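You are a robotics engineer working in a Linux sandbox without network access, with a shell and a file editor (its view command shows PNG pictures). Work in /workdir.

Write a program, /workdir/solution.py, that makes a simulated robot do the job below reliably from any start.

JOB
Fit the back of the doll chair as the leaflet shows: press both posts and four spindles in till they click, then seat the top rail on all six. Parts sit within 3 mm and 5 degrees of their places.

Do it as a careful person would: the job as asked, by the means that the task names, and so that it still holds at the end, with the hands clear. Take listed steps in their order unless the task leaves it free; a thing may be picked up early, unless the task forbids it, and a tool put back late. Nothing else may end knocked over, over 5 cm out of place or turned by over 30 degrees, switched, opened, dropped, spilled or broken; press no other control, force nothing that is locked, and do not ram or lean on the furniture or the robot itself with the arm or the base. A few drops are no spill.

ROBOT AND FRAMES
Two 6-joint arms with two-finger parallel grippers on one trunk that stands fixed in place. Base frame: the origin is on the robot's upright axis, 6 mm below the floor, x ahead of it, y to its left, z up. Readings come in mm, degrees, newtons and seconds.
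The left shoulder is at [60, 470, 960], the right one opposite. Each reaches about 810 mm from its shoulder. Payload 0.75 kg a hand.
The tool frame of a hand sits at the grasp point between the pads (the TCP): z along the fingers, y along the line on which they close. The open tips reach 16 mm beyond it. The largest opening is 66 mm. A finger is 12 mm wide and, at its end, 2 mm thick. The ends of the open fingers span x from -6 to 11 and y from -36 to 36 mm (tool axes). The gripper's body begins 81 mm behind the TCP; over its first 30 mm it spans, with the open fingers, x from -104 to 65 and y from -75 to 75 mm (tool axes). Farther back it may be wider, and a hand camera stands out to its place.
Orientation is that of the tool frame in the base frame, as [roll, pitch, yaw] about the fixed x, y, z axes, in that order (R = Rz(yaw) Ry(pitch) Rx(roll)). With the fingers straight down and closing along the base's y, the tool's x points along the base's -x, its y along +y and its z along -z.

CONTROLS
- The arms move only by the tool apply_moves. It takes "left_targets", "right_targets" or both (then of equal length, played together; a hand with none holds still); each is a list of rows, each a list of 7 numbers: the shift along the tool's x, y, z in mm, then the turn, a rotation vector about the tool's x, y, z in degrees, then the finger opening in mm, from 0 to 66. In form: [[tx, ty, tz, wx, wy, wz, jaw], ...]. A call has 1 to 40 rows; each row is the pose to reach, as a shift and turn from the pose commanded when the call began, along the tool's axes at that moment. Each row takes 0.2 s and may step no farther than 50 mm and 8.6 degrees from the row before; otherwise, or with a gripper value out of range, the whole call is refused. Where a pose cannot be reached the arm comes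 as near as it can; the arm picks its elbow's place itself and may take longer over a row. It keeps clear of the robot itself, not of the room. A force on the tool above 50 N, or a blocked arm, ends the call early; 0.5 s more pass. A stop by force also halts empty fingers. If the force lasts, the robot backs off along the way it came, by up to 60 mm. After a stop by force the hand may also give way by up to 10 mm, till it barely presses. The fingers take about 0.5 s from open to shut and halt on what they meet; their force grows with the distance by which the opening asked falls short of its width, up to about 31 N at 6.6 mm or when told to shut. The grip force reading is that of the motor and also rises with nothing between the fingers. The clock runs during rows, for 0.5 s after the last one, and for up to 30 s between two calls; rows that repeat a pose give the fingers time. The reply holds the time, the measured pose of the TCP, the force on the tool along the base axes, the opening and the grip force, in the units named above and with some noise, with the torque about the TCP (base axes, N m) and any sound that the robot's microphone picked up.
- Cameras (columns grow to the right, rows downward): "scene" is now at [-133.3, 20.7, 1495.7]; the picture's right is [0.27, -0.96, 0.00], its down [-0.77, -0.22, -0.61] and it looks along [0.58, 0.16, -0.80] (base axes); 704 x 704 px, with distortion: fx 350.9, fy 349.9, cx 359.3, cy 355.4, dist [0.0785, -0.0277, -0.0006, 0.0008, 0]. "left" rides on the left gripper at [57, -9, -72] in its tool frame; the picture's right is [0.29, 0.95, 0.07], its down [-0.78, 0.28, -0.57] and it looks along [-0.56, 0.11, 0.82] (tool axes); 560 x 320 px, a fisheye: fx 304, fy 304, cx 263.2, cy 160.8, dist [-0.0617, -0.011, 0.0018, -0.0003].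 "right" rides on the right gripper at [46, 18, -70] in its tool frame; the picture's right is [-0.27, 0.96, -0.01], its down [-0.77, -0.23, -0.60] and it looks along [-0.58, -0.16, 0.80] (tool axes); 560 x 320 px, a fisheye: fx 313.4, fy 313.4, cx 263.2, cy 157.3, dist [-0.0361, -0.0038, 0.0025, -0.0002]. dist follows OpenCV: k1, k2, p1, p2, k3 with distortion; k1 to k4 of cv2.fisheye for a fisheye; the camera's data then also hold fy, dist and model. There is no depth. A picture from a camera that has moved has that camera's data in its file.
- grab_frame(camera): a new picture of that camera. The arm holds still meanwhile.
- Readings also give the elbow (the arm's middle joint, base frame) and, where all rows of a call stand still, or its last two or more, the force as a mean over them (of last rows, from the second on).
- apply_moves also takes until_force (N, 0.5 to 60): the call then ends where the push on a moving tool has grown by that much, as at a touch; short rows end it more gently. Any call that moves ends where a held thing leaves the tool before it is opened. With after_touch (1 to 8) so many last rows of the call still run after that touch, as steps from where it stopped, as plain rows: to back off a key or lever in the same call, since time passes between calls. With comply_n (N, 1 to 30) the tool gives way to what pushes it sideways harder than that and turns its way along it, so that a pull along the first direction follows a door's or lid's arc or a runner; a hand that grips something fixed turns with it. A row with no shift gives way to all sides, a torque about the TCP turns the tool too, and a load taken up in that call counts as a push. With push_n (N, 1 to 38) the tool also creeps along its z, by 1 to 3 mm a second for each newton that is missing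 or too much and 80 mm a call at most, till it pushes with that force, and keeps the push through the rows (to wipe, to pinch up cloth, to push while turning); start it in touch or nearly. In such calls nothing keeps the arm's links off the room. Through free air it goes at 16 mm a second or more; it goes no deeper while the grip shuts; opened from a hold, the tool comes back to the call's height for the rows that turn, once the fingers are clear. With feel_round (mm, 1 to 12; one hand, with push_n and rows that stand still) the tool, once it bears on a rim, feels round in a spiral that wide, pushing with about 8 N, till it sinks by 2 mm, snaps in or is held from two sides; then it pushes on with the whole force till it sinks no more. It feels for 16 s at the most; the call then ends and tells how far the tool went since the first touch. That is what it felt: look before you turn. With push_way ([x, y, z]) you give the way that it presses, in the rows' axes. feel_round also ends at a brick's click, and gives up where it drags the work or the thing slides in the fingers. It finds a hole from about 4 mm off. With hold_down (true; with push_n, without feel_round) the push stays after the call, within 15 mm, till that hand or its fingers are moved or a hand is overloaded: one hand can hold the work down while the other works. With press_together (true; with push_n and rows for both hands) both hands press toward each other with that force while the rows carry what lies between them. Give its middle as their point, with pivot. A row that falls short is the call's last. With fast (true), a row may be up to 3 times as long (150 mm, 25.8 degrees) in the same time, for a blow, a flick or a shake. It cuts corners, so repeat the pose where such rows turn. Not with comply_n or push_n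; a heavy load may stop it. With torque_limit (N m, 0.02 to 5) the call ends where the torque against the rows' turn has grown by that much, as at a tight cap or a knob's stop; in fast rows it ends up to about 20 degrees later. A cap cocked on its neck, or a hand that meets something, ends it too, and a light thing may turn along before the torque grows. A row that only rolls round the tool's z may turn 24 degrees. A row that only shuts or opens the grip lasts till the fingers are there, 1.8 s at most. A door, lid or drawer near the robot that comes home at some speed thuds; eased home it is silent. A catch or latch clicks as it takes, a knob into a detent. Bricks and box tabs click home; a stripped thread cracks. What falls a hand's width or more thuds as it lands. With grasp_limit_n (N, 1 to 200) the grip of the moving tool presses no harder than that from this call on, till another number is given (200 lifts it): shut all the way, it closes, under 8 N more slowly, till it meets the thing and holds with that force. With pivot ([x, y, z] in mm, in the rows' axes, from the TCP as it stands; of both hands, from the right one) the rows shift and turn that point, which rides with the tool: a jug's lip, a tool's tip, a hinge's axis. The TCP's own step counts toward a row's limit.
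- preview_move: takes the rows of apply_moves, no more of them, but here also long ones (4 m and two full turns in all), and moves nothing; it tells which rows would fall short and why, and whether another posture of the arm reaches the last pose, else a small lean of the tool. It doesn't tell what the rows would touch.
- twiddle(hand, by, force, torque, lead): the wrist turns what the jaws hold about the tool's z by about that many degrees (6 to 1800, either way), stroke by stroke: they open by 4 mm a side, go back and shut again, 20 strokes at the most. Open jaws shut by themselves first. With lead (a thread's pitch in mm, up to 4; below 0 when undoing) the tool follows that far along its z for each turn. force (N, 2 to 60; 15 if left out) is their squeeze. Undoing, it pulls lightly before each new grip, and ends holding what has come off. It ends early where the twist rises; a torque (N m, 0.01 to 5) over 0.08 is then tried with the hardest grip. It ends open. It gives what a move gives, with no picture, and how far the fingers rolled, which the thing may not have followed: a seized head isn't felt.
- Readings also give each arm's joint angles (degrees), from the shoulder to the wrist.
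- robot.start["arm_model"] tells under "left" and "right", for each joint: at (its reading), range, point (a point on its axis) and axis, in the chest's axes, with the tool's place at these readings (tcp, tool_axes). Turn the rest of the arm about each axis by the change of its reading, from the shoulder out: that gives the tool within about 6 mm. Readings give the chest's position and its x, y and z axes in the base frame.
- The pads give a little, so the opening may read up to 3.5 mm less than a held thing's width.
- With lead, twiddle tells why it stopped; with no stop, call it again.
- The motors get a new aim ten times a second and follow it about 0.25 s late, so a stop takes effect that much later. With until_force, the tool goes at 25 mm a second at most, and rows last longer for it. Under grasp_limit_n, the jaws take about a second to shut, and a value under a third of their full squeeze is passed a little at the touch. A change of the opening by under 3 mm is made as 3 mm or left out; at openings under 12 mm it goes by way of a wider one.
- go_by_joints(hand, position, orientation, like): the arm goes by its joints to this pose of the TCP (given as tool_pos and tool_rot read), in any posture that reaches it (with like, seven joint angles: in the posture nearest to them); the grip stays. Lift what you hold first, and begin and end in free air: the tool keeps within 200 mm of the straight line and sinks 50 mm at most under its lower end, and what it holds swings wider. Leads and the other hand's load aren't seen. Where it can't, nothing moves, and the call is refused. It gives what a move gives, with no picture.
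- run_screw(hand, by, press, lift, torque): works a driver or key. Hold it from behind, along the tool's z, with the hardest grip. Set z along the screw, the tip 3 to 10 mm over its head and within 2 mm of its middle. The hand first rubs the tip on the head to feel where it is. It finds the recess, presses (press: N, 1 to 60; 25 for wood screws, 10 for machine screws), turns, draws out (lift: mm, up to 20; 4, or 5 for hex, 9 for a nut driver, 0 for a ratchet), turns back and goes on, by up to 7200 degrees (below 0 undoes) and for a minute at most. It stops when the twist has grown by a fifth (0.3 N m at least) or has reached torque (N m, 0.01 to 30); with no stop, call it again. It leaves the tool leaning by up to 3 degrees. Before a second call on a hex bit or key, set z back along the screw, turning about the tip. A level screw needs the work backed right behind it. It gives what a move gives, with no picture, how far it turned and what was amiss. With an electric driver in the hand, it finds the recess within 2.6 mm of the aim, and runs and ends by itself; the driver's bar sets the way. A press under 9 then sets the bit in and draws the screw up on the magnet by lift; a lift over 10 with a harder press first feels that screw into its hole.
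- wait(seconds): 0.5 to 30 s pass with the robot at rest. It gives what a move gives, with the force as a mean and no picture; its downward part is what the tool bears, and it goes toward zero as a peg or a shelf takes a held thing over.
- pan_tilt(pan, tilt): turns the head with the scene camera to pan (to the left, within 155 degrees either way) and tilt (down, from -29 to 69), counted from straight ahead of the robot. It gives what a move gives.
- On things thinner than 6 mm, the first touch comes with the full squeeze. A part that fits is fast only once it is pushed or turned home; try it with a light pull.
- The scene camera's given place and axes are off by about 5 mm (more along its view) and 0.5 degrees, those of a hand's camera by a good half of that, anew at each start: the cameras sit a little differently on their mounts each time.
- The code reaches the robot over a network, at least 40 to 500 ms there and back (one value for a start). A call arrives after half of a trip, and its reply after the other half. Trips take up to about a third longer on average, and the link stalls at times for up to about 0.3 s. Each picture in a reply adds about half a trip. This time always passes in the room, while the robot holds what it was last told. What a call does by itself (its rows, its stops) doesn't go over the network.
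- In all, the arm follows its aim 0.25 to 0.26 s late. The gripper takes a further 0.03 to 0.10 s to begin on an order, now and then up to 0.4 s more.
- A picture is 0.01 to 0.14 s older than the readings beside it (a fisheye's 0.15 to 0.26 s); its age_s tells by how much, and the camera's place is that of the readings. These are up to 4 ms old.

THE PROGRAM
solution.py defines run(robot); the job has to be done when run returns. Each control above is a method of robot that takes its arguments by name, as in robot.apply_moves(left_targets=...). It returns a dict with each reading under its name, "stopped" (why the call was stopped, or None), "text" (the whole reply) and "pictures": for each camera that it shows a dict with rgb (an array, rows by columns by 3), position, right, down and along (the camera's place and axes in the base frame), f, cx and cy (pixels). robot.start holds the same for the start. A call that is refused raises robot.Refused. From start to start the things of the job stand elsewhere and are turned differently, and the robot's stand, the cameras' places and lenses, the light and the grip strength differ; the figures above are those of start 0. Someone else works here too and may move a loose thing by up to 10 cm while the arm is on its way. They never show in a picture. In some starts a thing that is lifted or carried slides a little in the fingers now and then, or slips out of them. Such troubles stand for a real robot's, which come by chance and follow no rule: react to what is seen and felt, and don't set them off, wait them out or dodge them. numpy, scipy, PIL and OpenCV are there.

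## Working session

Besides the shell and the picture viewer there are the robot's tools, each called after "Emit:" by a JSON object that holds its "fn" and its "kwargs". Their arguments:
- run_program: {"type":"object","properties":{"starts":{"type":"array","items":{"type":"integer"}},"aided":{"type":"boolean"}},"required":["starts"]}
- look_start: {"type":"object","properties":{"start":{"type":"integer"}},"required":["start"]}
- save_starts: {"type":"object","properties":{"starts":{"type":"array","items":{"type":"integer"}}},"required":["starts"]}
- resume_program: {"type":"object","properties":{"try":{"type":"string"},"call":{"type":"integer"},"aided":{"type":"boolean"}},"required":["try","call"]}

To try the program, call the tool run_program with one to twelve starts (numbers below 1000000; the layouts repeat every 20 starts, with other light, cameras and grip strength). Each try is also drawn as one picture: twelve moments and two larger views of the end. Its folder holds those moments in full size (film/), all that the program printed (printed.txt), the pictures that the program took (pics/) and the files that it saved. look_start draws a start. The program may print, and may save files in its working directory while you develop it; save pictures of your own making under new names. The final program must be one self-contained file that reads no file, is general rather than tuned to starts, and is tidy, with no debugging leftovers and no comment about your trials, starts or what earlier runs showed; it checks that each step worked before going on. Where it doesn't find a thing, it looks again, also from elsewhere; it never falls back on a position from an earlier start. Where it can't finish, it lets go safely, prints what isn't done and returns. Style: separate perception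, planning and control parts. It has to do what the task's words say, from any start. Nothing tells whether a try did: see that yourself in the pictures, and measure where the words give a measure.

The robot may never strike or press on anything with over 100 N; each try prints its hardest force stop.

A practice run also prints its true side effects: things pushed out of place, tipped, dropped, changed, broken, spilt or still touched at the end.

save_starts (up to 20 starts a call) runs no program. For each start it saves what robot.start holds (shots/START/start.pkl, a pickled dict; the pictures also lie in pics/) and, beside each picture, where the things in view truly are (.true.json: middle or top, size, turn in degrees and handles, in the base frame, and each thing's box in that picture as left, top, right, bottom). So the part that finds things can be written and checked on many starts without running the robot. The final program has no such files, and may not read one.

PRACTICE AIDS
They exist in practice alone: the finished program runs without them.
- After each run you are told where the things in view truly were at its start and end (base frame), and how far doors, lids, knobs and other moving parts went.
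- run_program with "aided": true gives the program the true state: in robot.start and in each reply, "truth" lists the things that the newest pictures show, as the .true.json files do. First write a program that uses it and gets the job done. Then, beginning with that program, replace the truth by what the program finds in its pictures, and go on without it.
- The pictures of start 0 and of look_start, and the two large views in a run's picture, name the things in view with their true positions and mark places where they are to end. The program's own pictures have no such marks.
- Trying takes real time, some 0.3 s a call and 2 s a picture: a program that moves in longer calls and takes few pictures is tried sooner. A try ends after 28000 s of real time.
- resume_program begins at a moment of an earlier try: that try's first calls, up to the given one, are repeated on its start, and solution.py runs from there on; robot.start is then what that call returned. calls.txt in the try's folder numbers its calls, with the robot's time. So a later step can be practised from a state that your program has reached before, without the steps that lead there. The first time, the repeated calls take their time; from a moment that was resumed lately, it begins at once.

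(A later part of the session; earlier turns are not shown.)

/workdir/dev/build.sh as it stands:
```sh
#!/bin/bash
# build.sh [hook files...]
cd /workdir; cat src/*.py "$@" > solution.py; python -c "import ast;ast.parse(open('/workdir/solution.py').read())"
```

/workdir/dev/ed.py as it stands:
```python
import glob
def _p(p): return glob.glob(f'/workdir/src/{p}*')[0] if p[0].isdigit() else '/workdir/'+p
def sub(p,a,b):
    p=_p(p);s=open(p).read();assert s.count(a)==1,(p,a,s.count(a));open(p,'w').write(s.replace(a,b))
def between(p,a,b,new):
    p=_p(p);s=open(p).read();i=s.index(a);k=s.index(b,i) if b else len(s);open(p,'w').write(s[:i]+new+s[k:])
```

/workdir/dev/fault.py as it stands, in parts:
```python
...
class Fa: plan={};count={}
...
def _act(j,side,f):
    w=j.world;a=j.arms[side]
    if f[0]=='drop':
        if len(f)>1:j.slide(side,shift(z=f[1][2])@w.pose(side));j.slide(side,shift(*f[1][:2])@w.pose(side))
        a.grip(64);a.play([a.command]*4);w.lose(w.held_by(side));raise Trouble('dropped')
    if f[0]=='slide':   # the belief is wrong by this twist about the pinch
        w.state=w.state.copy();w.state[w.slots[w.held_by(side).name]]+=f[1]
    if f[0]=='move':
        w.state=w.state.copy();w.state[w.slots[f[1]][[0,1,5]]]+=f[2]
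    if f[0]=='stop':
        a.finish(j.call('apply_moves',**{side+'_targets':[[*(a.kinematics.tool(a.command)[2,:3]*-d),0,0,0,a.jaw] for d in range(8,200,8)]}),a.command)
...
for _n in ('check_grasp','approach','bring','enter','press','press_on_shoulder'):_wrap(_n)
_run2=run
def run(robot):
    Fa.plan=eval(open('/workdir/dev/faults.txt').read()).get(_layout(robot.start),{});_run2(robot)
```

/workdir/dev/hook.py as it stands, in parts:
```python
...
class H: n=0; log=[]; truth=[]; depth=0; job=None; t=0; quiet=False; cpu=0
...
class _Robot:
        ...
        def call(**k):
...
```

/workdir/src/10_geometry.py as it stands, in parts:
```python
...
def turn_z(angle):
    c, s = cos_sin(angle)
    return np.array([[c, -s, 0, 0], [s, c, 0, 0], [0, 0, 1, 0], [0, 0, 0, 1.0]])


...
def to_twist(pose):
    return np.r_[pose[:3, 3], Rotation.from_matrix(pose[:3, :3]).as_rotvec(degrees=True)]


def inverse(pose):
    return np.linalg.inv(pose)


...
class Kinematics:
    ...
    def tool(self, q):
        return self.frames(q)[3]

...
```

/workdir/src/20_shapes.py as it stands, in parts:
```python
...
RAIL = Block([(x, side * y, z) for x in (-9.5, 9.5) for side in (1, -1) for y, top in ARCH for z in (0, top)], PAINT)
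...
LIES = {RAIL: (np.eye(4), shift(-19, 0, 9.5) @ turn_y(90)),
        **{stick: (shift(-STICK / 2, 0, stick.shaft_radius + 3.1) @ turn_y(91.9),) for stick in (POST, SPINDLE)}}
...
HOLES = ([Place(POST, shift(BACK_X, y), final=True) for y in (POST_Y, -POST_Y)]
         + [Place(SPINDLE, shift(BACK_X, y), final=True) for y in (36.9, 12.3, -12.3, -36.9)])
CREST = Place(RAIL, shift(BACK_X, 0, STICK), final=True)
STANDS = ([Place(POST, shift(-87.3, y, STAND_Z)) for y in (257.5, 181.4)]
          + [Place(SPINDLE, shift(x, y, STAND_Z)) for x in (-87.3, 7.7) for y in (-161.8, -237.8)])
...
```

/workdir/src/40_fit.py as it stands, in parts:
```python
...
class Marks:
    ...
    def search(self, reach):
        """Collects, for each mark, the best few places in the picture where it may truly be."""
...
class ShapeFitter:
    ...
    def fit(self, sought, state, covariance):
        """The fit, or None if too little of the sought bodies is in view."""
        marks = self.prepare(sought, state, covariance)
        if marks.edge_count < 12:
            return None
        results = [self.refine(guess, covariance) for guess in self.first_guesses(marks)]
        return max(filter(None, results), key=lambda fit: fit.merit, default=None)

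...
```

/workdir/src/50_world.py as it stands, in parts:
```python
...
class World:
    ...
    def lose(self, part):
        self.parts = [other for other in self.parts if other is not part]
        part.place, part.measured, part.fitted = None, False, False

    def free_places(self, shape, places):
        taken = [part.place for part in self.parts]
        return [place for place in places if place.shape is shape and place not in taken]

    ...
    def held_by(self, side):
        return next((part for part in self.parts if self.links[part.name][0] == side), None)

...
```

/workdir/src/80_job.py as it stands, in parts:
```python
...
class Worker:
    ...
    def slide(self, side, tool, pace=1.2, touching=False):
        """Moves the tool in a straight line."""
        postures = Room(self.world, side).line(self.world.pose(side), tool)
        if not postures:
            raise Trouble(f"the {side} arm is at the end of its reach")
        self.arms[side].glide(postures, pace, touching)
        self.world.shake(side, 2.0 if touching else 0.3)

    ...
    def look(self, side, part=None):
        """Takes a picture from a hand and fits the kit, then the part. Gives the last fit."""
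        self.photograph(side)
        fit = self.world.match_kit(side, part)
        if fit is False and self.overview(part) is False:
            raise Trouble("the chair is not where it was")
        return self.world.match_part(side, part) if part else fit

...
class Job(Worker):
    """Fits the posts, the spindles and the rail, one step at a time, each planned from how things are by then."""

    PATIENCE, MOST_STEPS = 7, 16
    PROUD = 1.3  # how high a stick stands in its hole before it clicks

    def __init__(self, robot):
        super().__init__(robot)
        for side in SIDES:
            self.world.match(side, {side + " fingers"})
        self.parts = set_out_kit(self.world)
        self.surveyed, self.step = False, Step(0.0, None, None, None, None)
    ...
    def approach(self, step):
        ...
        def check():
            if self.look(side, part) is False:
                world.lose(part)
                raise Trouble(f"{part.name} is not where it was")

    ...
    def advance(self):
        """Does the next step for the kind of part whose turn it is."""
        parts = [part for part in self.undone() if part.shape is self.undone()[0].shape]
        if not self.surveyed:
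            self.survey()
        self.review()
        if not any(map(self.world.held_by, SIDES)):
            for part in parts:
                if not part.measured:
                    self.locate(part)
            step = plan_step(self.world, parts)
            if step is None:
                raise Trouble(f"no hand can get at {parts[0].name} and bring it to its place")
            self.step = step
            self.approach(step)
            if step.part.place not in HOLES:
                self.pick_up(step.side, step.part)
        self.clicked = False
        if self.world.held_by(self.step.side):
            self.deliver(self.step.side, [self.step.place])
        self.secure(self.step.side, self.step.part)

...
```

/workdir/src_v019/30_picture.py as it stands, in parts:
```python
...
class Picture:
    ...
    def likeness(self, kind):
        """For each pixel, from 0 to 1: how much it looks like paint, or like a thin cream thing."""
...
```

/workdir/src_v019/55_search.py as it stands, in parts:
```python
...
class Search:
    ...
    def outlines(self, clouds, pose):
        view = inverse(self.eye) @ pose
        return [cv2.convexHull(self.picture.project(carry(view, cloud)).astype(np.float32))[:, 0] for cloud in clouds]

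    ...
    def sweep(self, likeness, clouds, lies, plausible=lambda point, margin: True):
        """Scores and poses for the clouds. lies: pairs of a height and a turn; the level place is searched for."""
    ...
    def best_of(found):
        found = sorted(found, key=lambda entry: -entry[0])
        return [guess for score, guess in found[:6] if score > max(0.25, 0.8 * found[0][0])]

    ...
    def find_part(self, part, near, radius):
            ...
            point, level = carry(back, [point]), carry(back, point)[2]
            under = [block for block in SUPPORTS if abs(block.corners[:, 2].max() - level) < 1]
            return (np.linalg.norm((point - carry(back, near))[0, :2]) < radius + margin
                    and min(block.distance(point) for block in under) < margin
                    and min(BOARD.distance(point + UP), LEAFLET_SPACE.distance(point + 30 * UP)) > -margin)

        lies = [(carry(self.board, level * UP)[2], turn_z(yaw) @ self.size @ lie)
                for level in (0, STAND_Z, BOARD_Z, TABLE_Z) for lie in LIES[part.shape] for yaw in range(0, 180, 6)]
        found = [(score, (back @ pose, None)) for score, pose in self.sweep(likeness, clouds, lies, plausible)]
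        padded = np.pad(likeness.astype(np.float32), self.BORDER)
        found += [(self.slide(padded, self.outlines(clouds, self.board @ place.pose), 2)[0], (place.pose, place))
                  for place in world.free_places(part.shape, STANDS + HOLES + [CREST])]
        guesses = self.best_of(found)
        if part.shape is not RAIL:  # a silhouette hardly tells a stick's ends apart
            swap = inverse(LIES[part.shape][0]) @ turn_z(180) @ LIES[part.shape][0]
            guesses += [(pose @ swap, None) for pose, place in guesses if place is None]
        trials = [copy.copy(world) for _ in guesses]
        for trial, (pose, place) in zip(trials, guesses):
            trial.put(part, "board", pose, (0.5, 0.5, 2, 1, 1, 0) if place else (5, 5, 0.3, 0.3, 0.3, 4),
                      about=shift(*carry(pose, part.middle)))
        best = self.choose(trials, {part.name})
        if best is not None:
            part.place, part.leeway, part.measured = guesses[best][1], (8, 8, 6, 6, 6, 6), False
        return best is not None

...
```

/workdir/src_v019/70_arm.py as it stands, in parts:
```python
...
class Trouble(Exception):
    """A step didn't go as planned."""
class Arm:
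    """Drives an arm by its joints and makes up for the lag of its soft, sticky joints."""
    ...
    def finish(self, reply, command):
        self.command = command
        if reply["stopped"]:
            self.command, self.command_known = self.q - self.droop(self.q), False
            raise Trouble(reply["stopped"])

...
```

```bash
cd /workdir && python - <<'E'
import sys;sys.path.insert(0,'dev')
from ed import *
sub('80','''            if self.look(side, part) is False:
                world.lose(part)''','''            fit = self.look(side, part)
            if fit is False or (fit and part.shape is not RAIL and fit.found < 0.6 * fit.expected):
                world.lose(part)''')
sub('80','PATIENCE, MOST_STEPS = 7, 16','PATIENCE, MOST_STEPS = 8, 16')
sub('80','''            if step is None:
                raise''','''            if step is None:
                for part in parts:
                    part.measured = part.place is not None
                raise''')
sub('55','''        found = [(score, (back @ pose, None)) for score, pose in self.sweep(likeness, clouds, lies, plausible)]
        padded = np.pad(likeness.astype(np.float32), self.BORDER)
        found += [(self.slide(padded, self.outlines(clouds, self.board @ place.pose), 2)[0], (place.pose, place))
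                  for place in world.free_places(part.shape, STANDS + HOLES + [CREST])]
        guesses = self.best_of(found)
        if part.shape is not RAIL:  # a silhouette hardly tells a stick's ends apart
            swap = inverse(LIES[part.shape][0]) @ turn_z(180) @ LIES[part.shape][0]
            guesses += [(pose @ swap, None) for pose, place in guesses if place is None]
''','''        guesses = [(back @ pose, None) for pose in self.best_of(self.sweep(likeness, clouds, lies, plausible))]
        if part.shape is not RAIL:  # a silhouette hardly tells a stick's ends apart
            swap = inverse(LIES[part.shape][0]) @ turn_z(180) @ LIES[part.shape][0]
            guesses += [(pose @ swap, None) for pose, _ in guesses]
        guesses += [(place.pose, place) for place in world.free_places(part.shape, STANDS + HOLES + [CREST])]
''')
sub('dev/fault.py',"    if f[0]=='slide':","""    if f[0]=='fly': Fa.fly=(side,f[1])
    if f[0]=='slide':""")
sub('dev/fault.py',"_run2=run","""Fa.fly=None
_play=Arm.play
def play(a,commands):
    if Fa.fly and Fa.fly[0]==a.side and len(commands)>Fa.fly[1]+3:
        n=Fa.fly[1];Fa.fly=None;back=inverse(a.kinematics.tool(a.command));C=commands[:n+2]+commands[n+1:n+2]*3
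        rows=[to_twist(back@a.kinematics.tool(q)).tolist()+[0. if k<n-1 else 50.] for k,q in enumerate(C)];a.jaw=50.
        a.finish(a.call('apply_moves',**{a.side+'_targets':rows}),C[-1]);w=H.job.world;w.lose(w.held_by(a.side));raise Trouble('dropped')
    _play(a,commands)
Arm.play=play
_run2=run""")
open('dev/faults.txt','w').write('''{4:{'bring1':('fly',7)},11:{'bring3':('fly',7)},0:{'bring5':('fly',7)},9:{'bring2':('fly',7)},2:{'bring4':('fly',7)},10:{'bring6':('fly',7)}}''')
E
dev/build.sh dev/hook.py dev/fault.py
```

```text
(no output)
```

Emit:
{"fn": "run_program", "kwargs": {"starts": [45005,4,11,0,9,2,10], "aided": true}}

```text
start 45005: the program ran to its end; ended at 729 s after 359 calls; force stops 0; side effects: none; picture: runs/022_start45005/film.png
truly, at the start (base frame, mm): top rail middle [484.0, 136.0, 781.0], turned 24.0 degrees; back post middle [400.0, 216.0, 824.0], turned 14.0 degrees; back post middle [385.0, 143.0, 824.0], turned -126.0 degrees; spindle middle [317.0, -186.0, 824.0], turned 158.0 degrees; spindle middle [302.0, -259.0, 824.0], turned -170.0 degrees; spindle middle [408.0, -205.0, 824.0], turned -55.0 degrees; spindle middle [393.0, -278.0, 824.0], turned 5.0 degrees; doll chair middle [431.0, -48.0, 814.0], turned -102.0 degrees; chair work board middle [413.0, -44.0, 761.0], turned -102.0 degrees; chair leaflet middle [611.0, -368.0, 871.0], turned -100.0 degrees
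truly, at the end (base frame, mm): top rail middle [485.0, -58.0, 978.0], turned -102.0 degrees; back post middle [497.0, 4.0, 913.0], turned -37.0 degrees; back post middle [472.0, -121.0, 913.0], turned 178.0 degrees; spindle middle [477.0, -94.0, 913.0], turned -179.0 degrees; spindle middle [487.0, -47.0, 913.0], turned 96.0 degrees; spindle middle [482.0, -70.0, 913.0], turned -131.0 degrees; spindle middle [492.0, -23.0, 913.0], turned -34.0 degrees; chair leaflet middle [611.0, -368.0, 871.0], turned -100.0 degrees; doll chair middle [431.0, -48.0, 815.0], turned -102.0 degrees
All six sticks have clicked home and the top rail is seated.
END calls 359 t 729.3 cpu 91

start 4: the program ran to its end; ended at 827 s after 444 calls; force stops 0; side effects: none; picture: runs/022_start4/film.png
truly, at the start (base frame, mm): top rail middle [473.0, 282.0, 773.0], turned -100.0 degrees; back post middle [362.0, 331.0, 819.0], turned -57.0 degrees; back post middle [357.0, 252.0, 819.0], turned 16.0 degrees; spindle middle [331.0, -104.0, 819.0], turned -24.0 degrees; spindle middle [325.0, -183.0, 819.0], turned -179.0 degrees; spindle middle [430.0, -111.0, 819.0], turned 138.0 degrees; spindle middle [424.0, -191.0, 819.0], turned 70.0 degrees; doll chair middle [432.0, 58.0, 809.0], turned -94.0 degrees; chair work board middle [412.0, 59.0, 752.0], turned -94.0 degrees
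truly, at the end (base frame, mm): top rail middle [490.0, 53.0, 982.0], turned -94.0 degrees; back post middle [485.0, -14.0, 913.0], turned 154.0 degrees; back post middle [494.0, 121.0, 913.0], turned 69.0 degrees; spindle middle [492.0, 92.0, 913.0], turned -6.0 degrees; spindle middle [487.0, 15.0, 913.0], turned -148.0 degrees; spindle middle [489.0, 41.0, 913.0], turned 78.0 degrees; spindle middle [490.0, 66.0, 913.0], turned 9.0 degrees; doll chair middle [432.0, 58.0, 809.0], turned -94.0 degrees
Trouble: dropped.
All six sticks have clicked home and the top rail is seated.
END calls 444 t 826.6 cpu 105

start 11: the program ran to its end; ended at 1068 s after 463 calls; force stops 0; side effects: none; picture: runs/022_start11/film.png
truly, at the start (base frame, mm): top rail middle [458.0, 314.0, 786.0], turned 94.0 degrees; back post middle [328.0, 349.0, 830.0], turned 19.0 degrees; back post middle [331.0, 272.0, 830.0], turned -50.0 degrees; spindle middle [347.0, -75.0, 830.0], turned -71.0 degrees; spindle middle [351.0, -152.0, 830.0], turned 24.0 degrees; spindle middle [444.0, -71.0, 830.0], turned -93.0 degrees; spindle middle [447.0, -148.0, 830.0], turned -51.0 degrees; doll chair middle [426.0, 93.0, 820.0], turned -87.0 degrees; chair work board middle [407.0, 92.0, 765.0], turned -87.0 degrees
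truly, at the end (base frame, mm): top rail middle [483.0, 95.0, 989.0], turned 93.0 degrees; back post middle [485.0, 30.0, 922.0], turned 70.0 degrees; back post middle [479.0, 161.0, 922.0], turned -38.0 degrees; spindle middle [482.0, 108.0, 922.0], turned -97.0 degrees; spindle middle [484.0, 58.0, 922.0], turned 38.0 degrees; spindle middle [483.0, 83.0, 922.0], turned -128.0 degrees; spindle middle [481.0, 133.0, 922.0], turned 1.0 degrees; doll chair middle [426.0, 93.0, 821.0], turned -87.0 degrees; folded teal t-shirt middle [436.0, -605.0, 776.0]; chair work board middle [407.0, 92.0, 765.0], turned -87.0 degrees; folded teal t-shirt middle [437.0, -596.0, 756.0]
Trouble: dropped.
Trouble: spindle 1 is not where it was.
Trouble: spindle 1 is not where it was.
Trouble: no hand can get at spindle 1 and bring it to its place.
All six sticks have clicked home and the top rail is seated.
END calls 463 t 1067.8 cpu 163

start 0: the program ran to its end; ended at 730 s after 309 calls; force stops 0; side effects: none; picture: runs/022_start0/film.png
truly, at the start (base frame, mm): top rail middle [431.0, 339.0, 785.0], turned 84.0 degrees; back post middle [310.0, 364.0, 829.0], turned 92.0 degrees; back post middle [330.0, 290.0, 829.0], turned -105.0 degrees; spindle middle [417.0, -43.0, 829.0], turned 3.0 degrees; spindle middle [436.0, -117.0, 829.0], turned 164.0 degrees; spindle middle [509.0, -18.0, 829.0], turned 107.0 degrees; spindle middle [528.0, -92.0, 829.0], turned 23.0 degrees; doll chair middle [459.0, 136.0, 819.0], turned -75.0 degrees; folded teal t-shirt middle [597.0, -523.0, 775.0]; folded teal t-shirt middle [605.0, -522.0, 756.0]; chair work board middle [440.0, 132.0, 764.0], turned -75.0 degrees
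truly, at the end (base frame, mm): top rail middle [513.0, 150.0, 987.0], turned 105.0 degrees; back post middle [529.0, 87.0, 920.0], turned 153.0 degrees; back post middle [496.0, 213.0, 920.0], turned -26.0 degrees; spindle middle [522.0, 114.0, 920.0], turned 3.0 degrees; spindle middle [509.0, 162.0, 920.0], turned -132.0 degrees; spindle middle [516.0, 138.0, 920.0], turned 84.0 degrees; spindle middle [503.0, 186.0, 920.0], turned 65.0 degrees; doll chair middle [459.0, 136.0, 820.0], turned -75.0 degrees; chair work board middle [440.0, 131.0, 764.0], turned -75.0 degrees
Trouble: dropped.
All six sticks have clicked home and the top rail is seated.
END calls 309 t 729.7 cpu 81

start 9: the program ran to its end; ended at 854 s after 273 calls; force stops 0; side effects: none; picture: runs/022_start9/film.png
truly, at the start (base frame, mm): top rail middle [450.0, 289.0, 786.0], turned 87.0 degrees; back post middle [322.0, 334.0, 831.0], turned -154.0 degrees; back post middle [337.0, 258.0, 831.0], turned 124.0 degrees; spindle middle [402.0, -83.0, 831.0], turned 143.0 degrees; spindle middle [417.0, -159.0, 831.0], turned 67.0 degrees; spindle middle [497.0, -65.0, 831.0], turned 156.0 degrees; spindle middle [511.0, -141.0, 831.0], turned 113.0 degrees; doll chair middle [456.0, 94.0, 820.0], turned -79.0 degrees; chair work board middle [438.0, 91.0, 765.0], turned -79.0 degrees; folded teal t-shirt middle [585.0, -576.0, 776.0]; folded teal t-shirt middle [592.0, -572.0, 756.0]
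truly, at the end (base frame, mm): top rail middle [450.0, 289.0, 786.0], turned 87.0 degrees; back post middle [524.0, 40.0, 922.0], turned -96.0 degrees; back post middle [393.0, 104.0, 884.0], turned 79.0 degrees; spindle middle [402.0, -83.0, 831.0], turned 143.0 degrees; spindle middle [417.0, -159.0, 831.0], turned 67.0 degrees; spindle middle [497.0, -65.0, 831.0], turned 156.0 degrees; spindle middle [511.0, -141.0, 831.0], turned 113.0 degrees; doll chair middle [457.0, 94.0, 821.0], turned -79.0 degrees
Trouble: dropped.
Trouble: post 2 has shifted between the fingers.
Trouble: post 2 has shifted between the fingers.
Trouble: post 2 has shifted between the fingers.
Trouble: post 2 has shifted between the fingers.
Trouble: post 2 has shifted between the fingers.
Trouble: post 2 has shifted between the fingers.
Trouble: post 2 has shifted between the fingers.
Trouble: post 2 has shifted between the fingers.
Trouble: post 2 has shifted between the fingers.
Trouble: post 2 has shifted between the fingers.
Trouble: post 2 has shifted between the fingers.
Trouble: post 2 has shifted between the fingers.
Trouble: post 2 has shifted between the fingers.
Trouble: post 2 has shifted between the fingers.
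Trouble: post 2 has shifted between the fingers.
Not fitted: post 2, spindle 1, spindle 2, spindle 3, spindle 4, top rail.
END calls 273 t 853.5 cpu 176

start 2: the program ran to its end; ended at 731 s after 372 calls; force stops 0; side effects: none; picture: runs/022_start2/film.png
truly, at the start (base frame, mm): top rail middle [419.0, 337.0, 781.0], turned -74.0 degrees; back post middle [292.0, 363.0, 827.0], turned 136.0 degrees; back post middle [300.0, 284.0, 827.0], turned -44.0 degrees; spindle middle [339.0, -71.0, 827.0], turned 161.0 degrees; spindle middle [347.0, -150.0, 827.0], turned -19.0 degrees; spindle middle [437.0, -61.0, 827.0], turned -69.0 degrees; spindle middle [446.0, -140.0, 827.0], turned -119.0 degrees; doll chair middle [409.0, 106.0, 817.0], turned -84.0 degrees; chair work board middle [390.0, 104.0, 759.0], turned -84.0 degrees
truly, at the end (base frame, mm): top rail middle [467.0, 111.0, 990.0], turned -84.0 degrees; back post middle [474.0, 45.0, 921.0], turned -171.0 degrees; back post middle [460.0, 179.0, 921.0], turned 31.0 degrees; spindle middle [471.0, 74.0, 921.0], turned 155.0 degrees; spindle middle [468.0, 99.0, 921.0], turned 8.0 degrees; spindle middle [465.0, 125.0, 921.0], turned -71.0 degrees; spindle middle [463.0, 151.0, 921.0], turned -63.0 degrees; doll chair middle [410.0, 106.0, 817.0], turned -84.0 degrees; chair work board middle [390.0, 104.0, 759.0], turned -84.0 degrees; folded teal t-shirt middle [430.0, -609.0, 770.0]
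Trouble: dropped.
Trouble: no hand can get at spindle 3 and bring it to its place.
All six sticks have clicked home and the top rail is seated.
END calls 372 t 731.4 cpu 102

start 10: the program ran to its end; ended at 616 s after 293 calls; force stops 0; side effects: none; picture: runs/022_start10/film.png
truly, at the start (base frame, mm): top rail middle [432.0, 290.0, 776.0], turned 180.0 degrees; back post middle [300.0, 324.0, 820.0], turned -133.0 degrees; back post middle [306.0, 248.0, 820.0], turned 2.0 degrees; spindle middle [334.0, -96.0, 820.0], turned -159.0 degrees; spindle middle [340.0, -172.0, 820.0], turned -164.0 degrees; spindle middle [429.0, -88.0, 820.0], turned -159.0 degrees; spindle middle [436.0, -164.0, 820.0], turned 149.0 degrees; doll chair middle [407.0, 73.0, 810.0], turned -85.0 degrees; chair work board middle [387.0, 72.0, 755.0], turned -85.0 degrees; chair leaflet middle [663.0, -48.0, 866.0], turned -85.0 degrees
truly, at the end (base frame, mm): top rail middle [432.0, 290.0, 776.0], turned 180.0 degrees; back post middle [467.0, 13.0, 911.0], turned -77.0 degrees; back post middle [457.0, 143.0, 911.0], turned 82.0 degrees; spindle middle [459.0, 115.0, 911.0], turned -133.0 degrees; spindle middle [461.0, 90.0, 911.0], turned -131.0 degrees; spindle middle [397.0, -44.0, 790.0], turned -179.0 degrees; spindle middle [463.0, 66.0, 911.0], turned 115.0 degrees; doll chair middle [407.0, 73.0, 811.0], turned -85.0 degrees
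Trouble: dropped.
Trouble: no hand can get at spindle 3 and bring it to its place.
Trouble: no hand can get at spindle 3 and bring it to its place.
Trouble: no hand can get at spindle 3 and bring it to its place.
Trouble: no hand can get at spindle 3 and bring it to its place.
Trouble: no hand can get at spindle 3 and bring it to its place.
Trouble: no hand can get at spindle 3 and bring it to its place.
Trouble: no hand can get at spindle 3 and bring it to its place.
Not fitted: spindle 3, top rail.
END calls 293 t 615.5 cpu 96
```

```bash
cd /workdir && f=runs/022_start9/trace.txt; n=$(grep -n '!!' $f | head -1 | cut -d: -f1); sed -n "$n,\$p" $f | sed 's/^ *//' | grep -E "post 2 (fit|False|None)|approach|!!|find_held|bring" | head -22 | cut -c1-130; echo; f=runs/022_start10/trace.txt; n=$(grep -n '!!' $f | head -1 | cut -d: -f1); sed -n "$n,\$p" $f | sed 's/^ *//' | grep -E "spindle 3 (fit|False|None)|approach" | head -5 | cut -c1-150;  echo; f=runs/022_start11/trace.txt; n=$(grep -n '!!' $f | head -1 | cut -d: -f1); sed -n "$n,\$p" $f | sed 's/^ *//' | grep -E "spindle 1 (fit|False|None)|approach" | head -16 | cut -c1-100
```

```text
!! Trouble('dropped')
#62 left post 2 fit 43/50 s1.3 err [0.9 0.3 0.3] tilt 91.8/91 miss [[-10.7, -27.9, 5.2]] lean [ 38.2 -42.7] doubt 0.62 (0.1s)
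> approach Step(post 2,r23,left,z21 y0 d-24 c39.0) [#62 t148]
#65 left post 2 fit 70/81 s1.3 err [ 4.1 -3.9  0. ] tilt 89.3/91 miss [[-8.5, -32.7, 2.3]] lean [ 38.4 -42.5] doubt 2.01 (0.1s)
#67 left post 2 fit 58/74 s1.9 err [ 3.7 -3.   0.2] tilt 90.6/91 miss [[-8.6, -31.8, 3.8]] lean [ 38.3 -42.6] doubt 1.61 (0.1s)
#72 left post 2 fit 34/47 s5.3 err [ 3.  -3.   2.1] tilt 94.7/100 pinch z20.1 y-0.6 d2.6 dip -27.2 -0.1 miss [[-10.0, -30.8, 39.5]
> bring left r23 [18.7 23.5 10.4] [#72 t173]
#74 left post 2 False err [-32.8 -30.7  11.4] tilt 92.1/124 pinch z20.1 y-0.6 d2.6 dip -27.2 -0.1 miss [[-21.8, -35.6, 60.5]] lean
#76 right post 2 False err [-32.6 -30.6  11.2] tilt 92.1/124 pinch z20.1 y-0.6 d2.6 dip -27.2 -0.1 miss [[-21.8, -35.6, 60.5]] lea
#78 right post 2 False err [-33.5 -30.5  11.3] tilt 92.1/124 pinch z20.1 y-0.6 d2.6 dip -27.2 -0.1 miss [[-21.8, -35.5, 60.5]] lea
#80 right post 2 False err [-33.4 -30.6  11.2] tilt 92.1/124 pinch z20.1 y-0.6 d2.6 dip -27.2 -0.1 miss [[-21.7, -35.6, 60.5]] lea
!! Trouble('post 2 has shifted between the fingers')
> find_held post 2 [#86 t213]
> bring left r23 [18.7 23.5 10.4] [#86 t213]
#88 left post 2 False err [-32.5 -30.2  11.9] tilt 91.7/124 pinch z20.1 y-0.6 d2.6 dip -27.2 -0.1 miss [[-26.4, -36.9, 61.6]] lean
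#90 right post 2 False err [-32.6 -30.2  11.9] tilt 91.7/124 pinch z20.1 y-0.6 d2.6 dip -27.2 -0.1 miss [[-26.5, -37.1, 61.6]] lea
#92 right post 2 False err [-32.6 -30.3  11.7] tilt 91.7/124 pinch z20.1 y-0.6 d2.6 dip -27.2 -0.1 miss [[-26.5, -37.1, 61.6]] lea
#94 right post 2 False err [-32.5 -30.2  11.7] tilt 91.7/124 pinch z20.1 y-0.6 d2.6 dip -27.2 -0.1 miss [[-26.5, -37.1, 61.6]] lea
!! Trouble('post 2 has shifted between the fingers')
> find_held post 2 [#100 t258]
> bring left r23 [18.7 23.5 10.4] [#100 t258]
#102 left post 2 False err [-32.7 -30.9  11.7] tilt 91.5/124 pinch z20.1 y-0.6 d2.5 dip -27.2 -0.1 miss [[-25.5, -35.8, 60.3]] lea

#242 right spindle 3 False err [144.8  40.9 -26.1] tilt 91.8/78 miss [[116.8, 17.8, 4.5]] lean [ 0.8 57.3] doubt 0.88 (0.1s)
#248 right spindle 3 fit 50/85 s3.4 err [ 189.  -146.1  -46.1] tilt 91.9/78 miss [[144.7, -95.7, -15.0]] lean [ 1.6 57.2] doubt 1.33 (0.1s)
#255 right spindle 3 fit 53/85 s1.6 err [ 188.7 -139.5  -46.2] tilt 91.8/78 miss [[145.3, 27.9, -15.4]] lean [  1.4 -57.3] doubt 1.42 (0.1s)
#262 right spindle 3 fit 51/90 s1.5 err [ 189.  -141.4  -46.2] tilt 91.9/78 miss [[145.6, 26.0, -15.3]] lean [  1.1 -57.3] doubt 1.41 (0.1s)
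#269 right spindle 3 fit 50/87 s1.5 err [ 188.2 -132.3  -46.2] tilt 91.9/78 miss [[145.1, 35.1, -15.3]] lean [  1.5 -57.2] doubt 1.43 (0.1s)

#112 right spindle 1 None err [ 34.5  14.6 -57.4] tilt 91.9/37 miss [[-63.1, -15.4, -86.5]] lean [-2
> approach Step(spindle 2,h4,left,z56 y0 d38 c11.1) [#112 t257]
#165 right spindle 1 None err [ 33.5  15.8 -56.8] tilt 91.9/39 miss [[-65.0, -16.0, -86.6]] lean [-2
> approach Step(spindle 3,h3,left,z83 y0 d56 c8.5) [#165 t378]
#212 right spindle 1 False err [ 39.6  30.  -56.9] tilt 91.9/40 miss [[32.6, 15.9, 3.6]] lean [28.2 
#220 left spindle 1 False err [-2.5 49.9 -0.8] tilt 2.0/0 miss [[-0.7, -0.5, -1.3]] lean [-1.7  1.2]
#227 right spindle 1 fit 52/81 s10.9 err [109.1  66.8 -49.7] tilt 87.0/0 miss [[113.3, 2.6, 5.0]] le
> approach Step(spindle 1,s3,right,z57 y3 d12 c20.3) [#227 t522]
#230 right spindle 1 False err [109.1  66.8 -49.7] tilt 87.0/0 miss [[113.3, 2.6, 5.0]] lean [-3.1 5
#240 left spindle 1 False err [-2.9 49.7 -0.7] tilt 1.5/0 miss [[-1.4, -0.3, -1.1]] lean [-1.3  0.9]
#246 right spindle 1 None err [ 41.8  31.8 -57.2] tilt 91.9/40 miss [[-54.4, -2.1, -86.7]] lean [-22
> approach Step(spindle 1,s3,right,z73 y0 d24 c20.0) [#246 t586]
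#249 right spindle 1 False err [ 41.8  31.8 -57.2] tilt 91.9/40 miss [[-54.4, -2.1, -86.7]] lean [-2
#268 right spindle 1 fit 53/84 s11.6 err [111.5  53.7 -52.6] tilt 92.9/0 miss [[109.8, 30.4, 8.3]] l
> approach Step(spindle 4,h1,left,z83 y0 d38 c4.5) [#268 t655]
#333 right spindle 1 fit 83/96 s3.6 err [ 1.2  0.6 -0. ] tilt 92.2/93 miss [[21.1, -37.2, 20.7]] lea
```

```bash
cd /workdir && python - <<'E'
import re,glob,numpy as np
A=[]
for f in glob.glob('runs/0*/trace.txt'):
    if f[5:8] not in('013','014','015','020','021'):continue
    inap=False
    for l in open(f):
        if '> approach' in l: inap=True
        if '> pick_up' in l or '!!' in l: inap=False
        m=re.search(r'#(\d+) (left|right) (post \d|spindle \d) fit (\d+)/(\d+) s([\d.]+)',l)
        if m and inap: A.append((round((int(m[4])-6)/int(m[5]),2),f[5:-10],m[1],m[2],m[3],m[4],m[5]))
print(len(A));[print(a) for a in sorted(A)[:10]]
E
```

```text
384
(0.5, '021_start51007', '232', 'left', 'spindle 1', '69', '126')
(0.61, '013_start12013', '14', 'left', 'post 1', '84', '128')
(0.61, '014_start13000', '14', 'left', 'post 1', '96', '148')
(0.66, '020_start33009', '14', 'left', 'post 1', '105', '151')
(0.67, '014_start23013', '14', 'left', 'post 1', '111', '156')
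(0.67, '015_start20014', '14', 'left', 'post 1', '109', '153')
(0.68, '014_start14002', '14', 'left', 'post 1', '105', '145')
(0.68, '014_start14002', '62', 'left', 'post 2', '106', '146')
(0.68, '014_start20014', '14', 'left', 'post 1', '108', '150')
(0.68, '021_start53013', '14', 'left', 'post 1', '101', '140')
```

```bash
cd /workdir && ls && wc -l src/*.py && cat dev/build.sh && cat dev/faults.txt
```

```text
dev
pics
runs
shots
solution.py
src
src_v012
src_v014
src_v019
start0
v
   272 src/10_geometry.py
    83 src/20_shapes.py
   140 src/30_picture.py
   181 src/40_fit.py
   214 src/50_world.py
   153 src/55_search.py
   460 src/60_plan.py
   119 src/70_arm.py
   484 src/80_job.py
  2106 total
#!/bin/bash
# build.sh [hook files...]
cd /workdir; cat src/*.py "$@" > solution.py; python -c "import ast;ast.parse(open('/workdir/solution.py').read())"
{4:{'bring1':('fly',7)},11:{'bring3':('fly',7)},0:{'bring5':('fly',7)},9:{'bring2':('fly',7)},2:{'bring4':('fly',7)},10:{'bring6':('fly',7)}}
```

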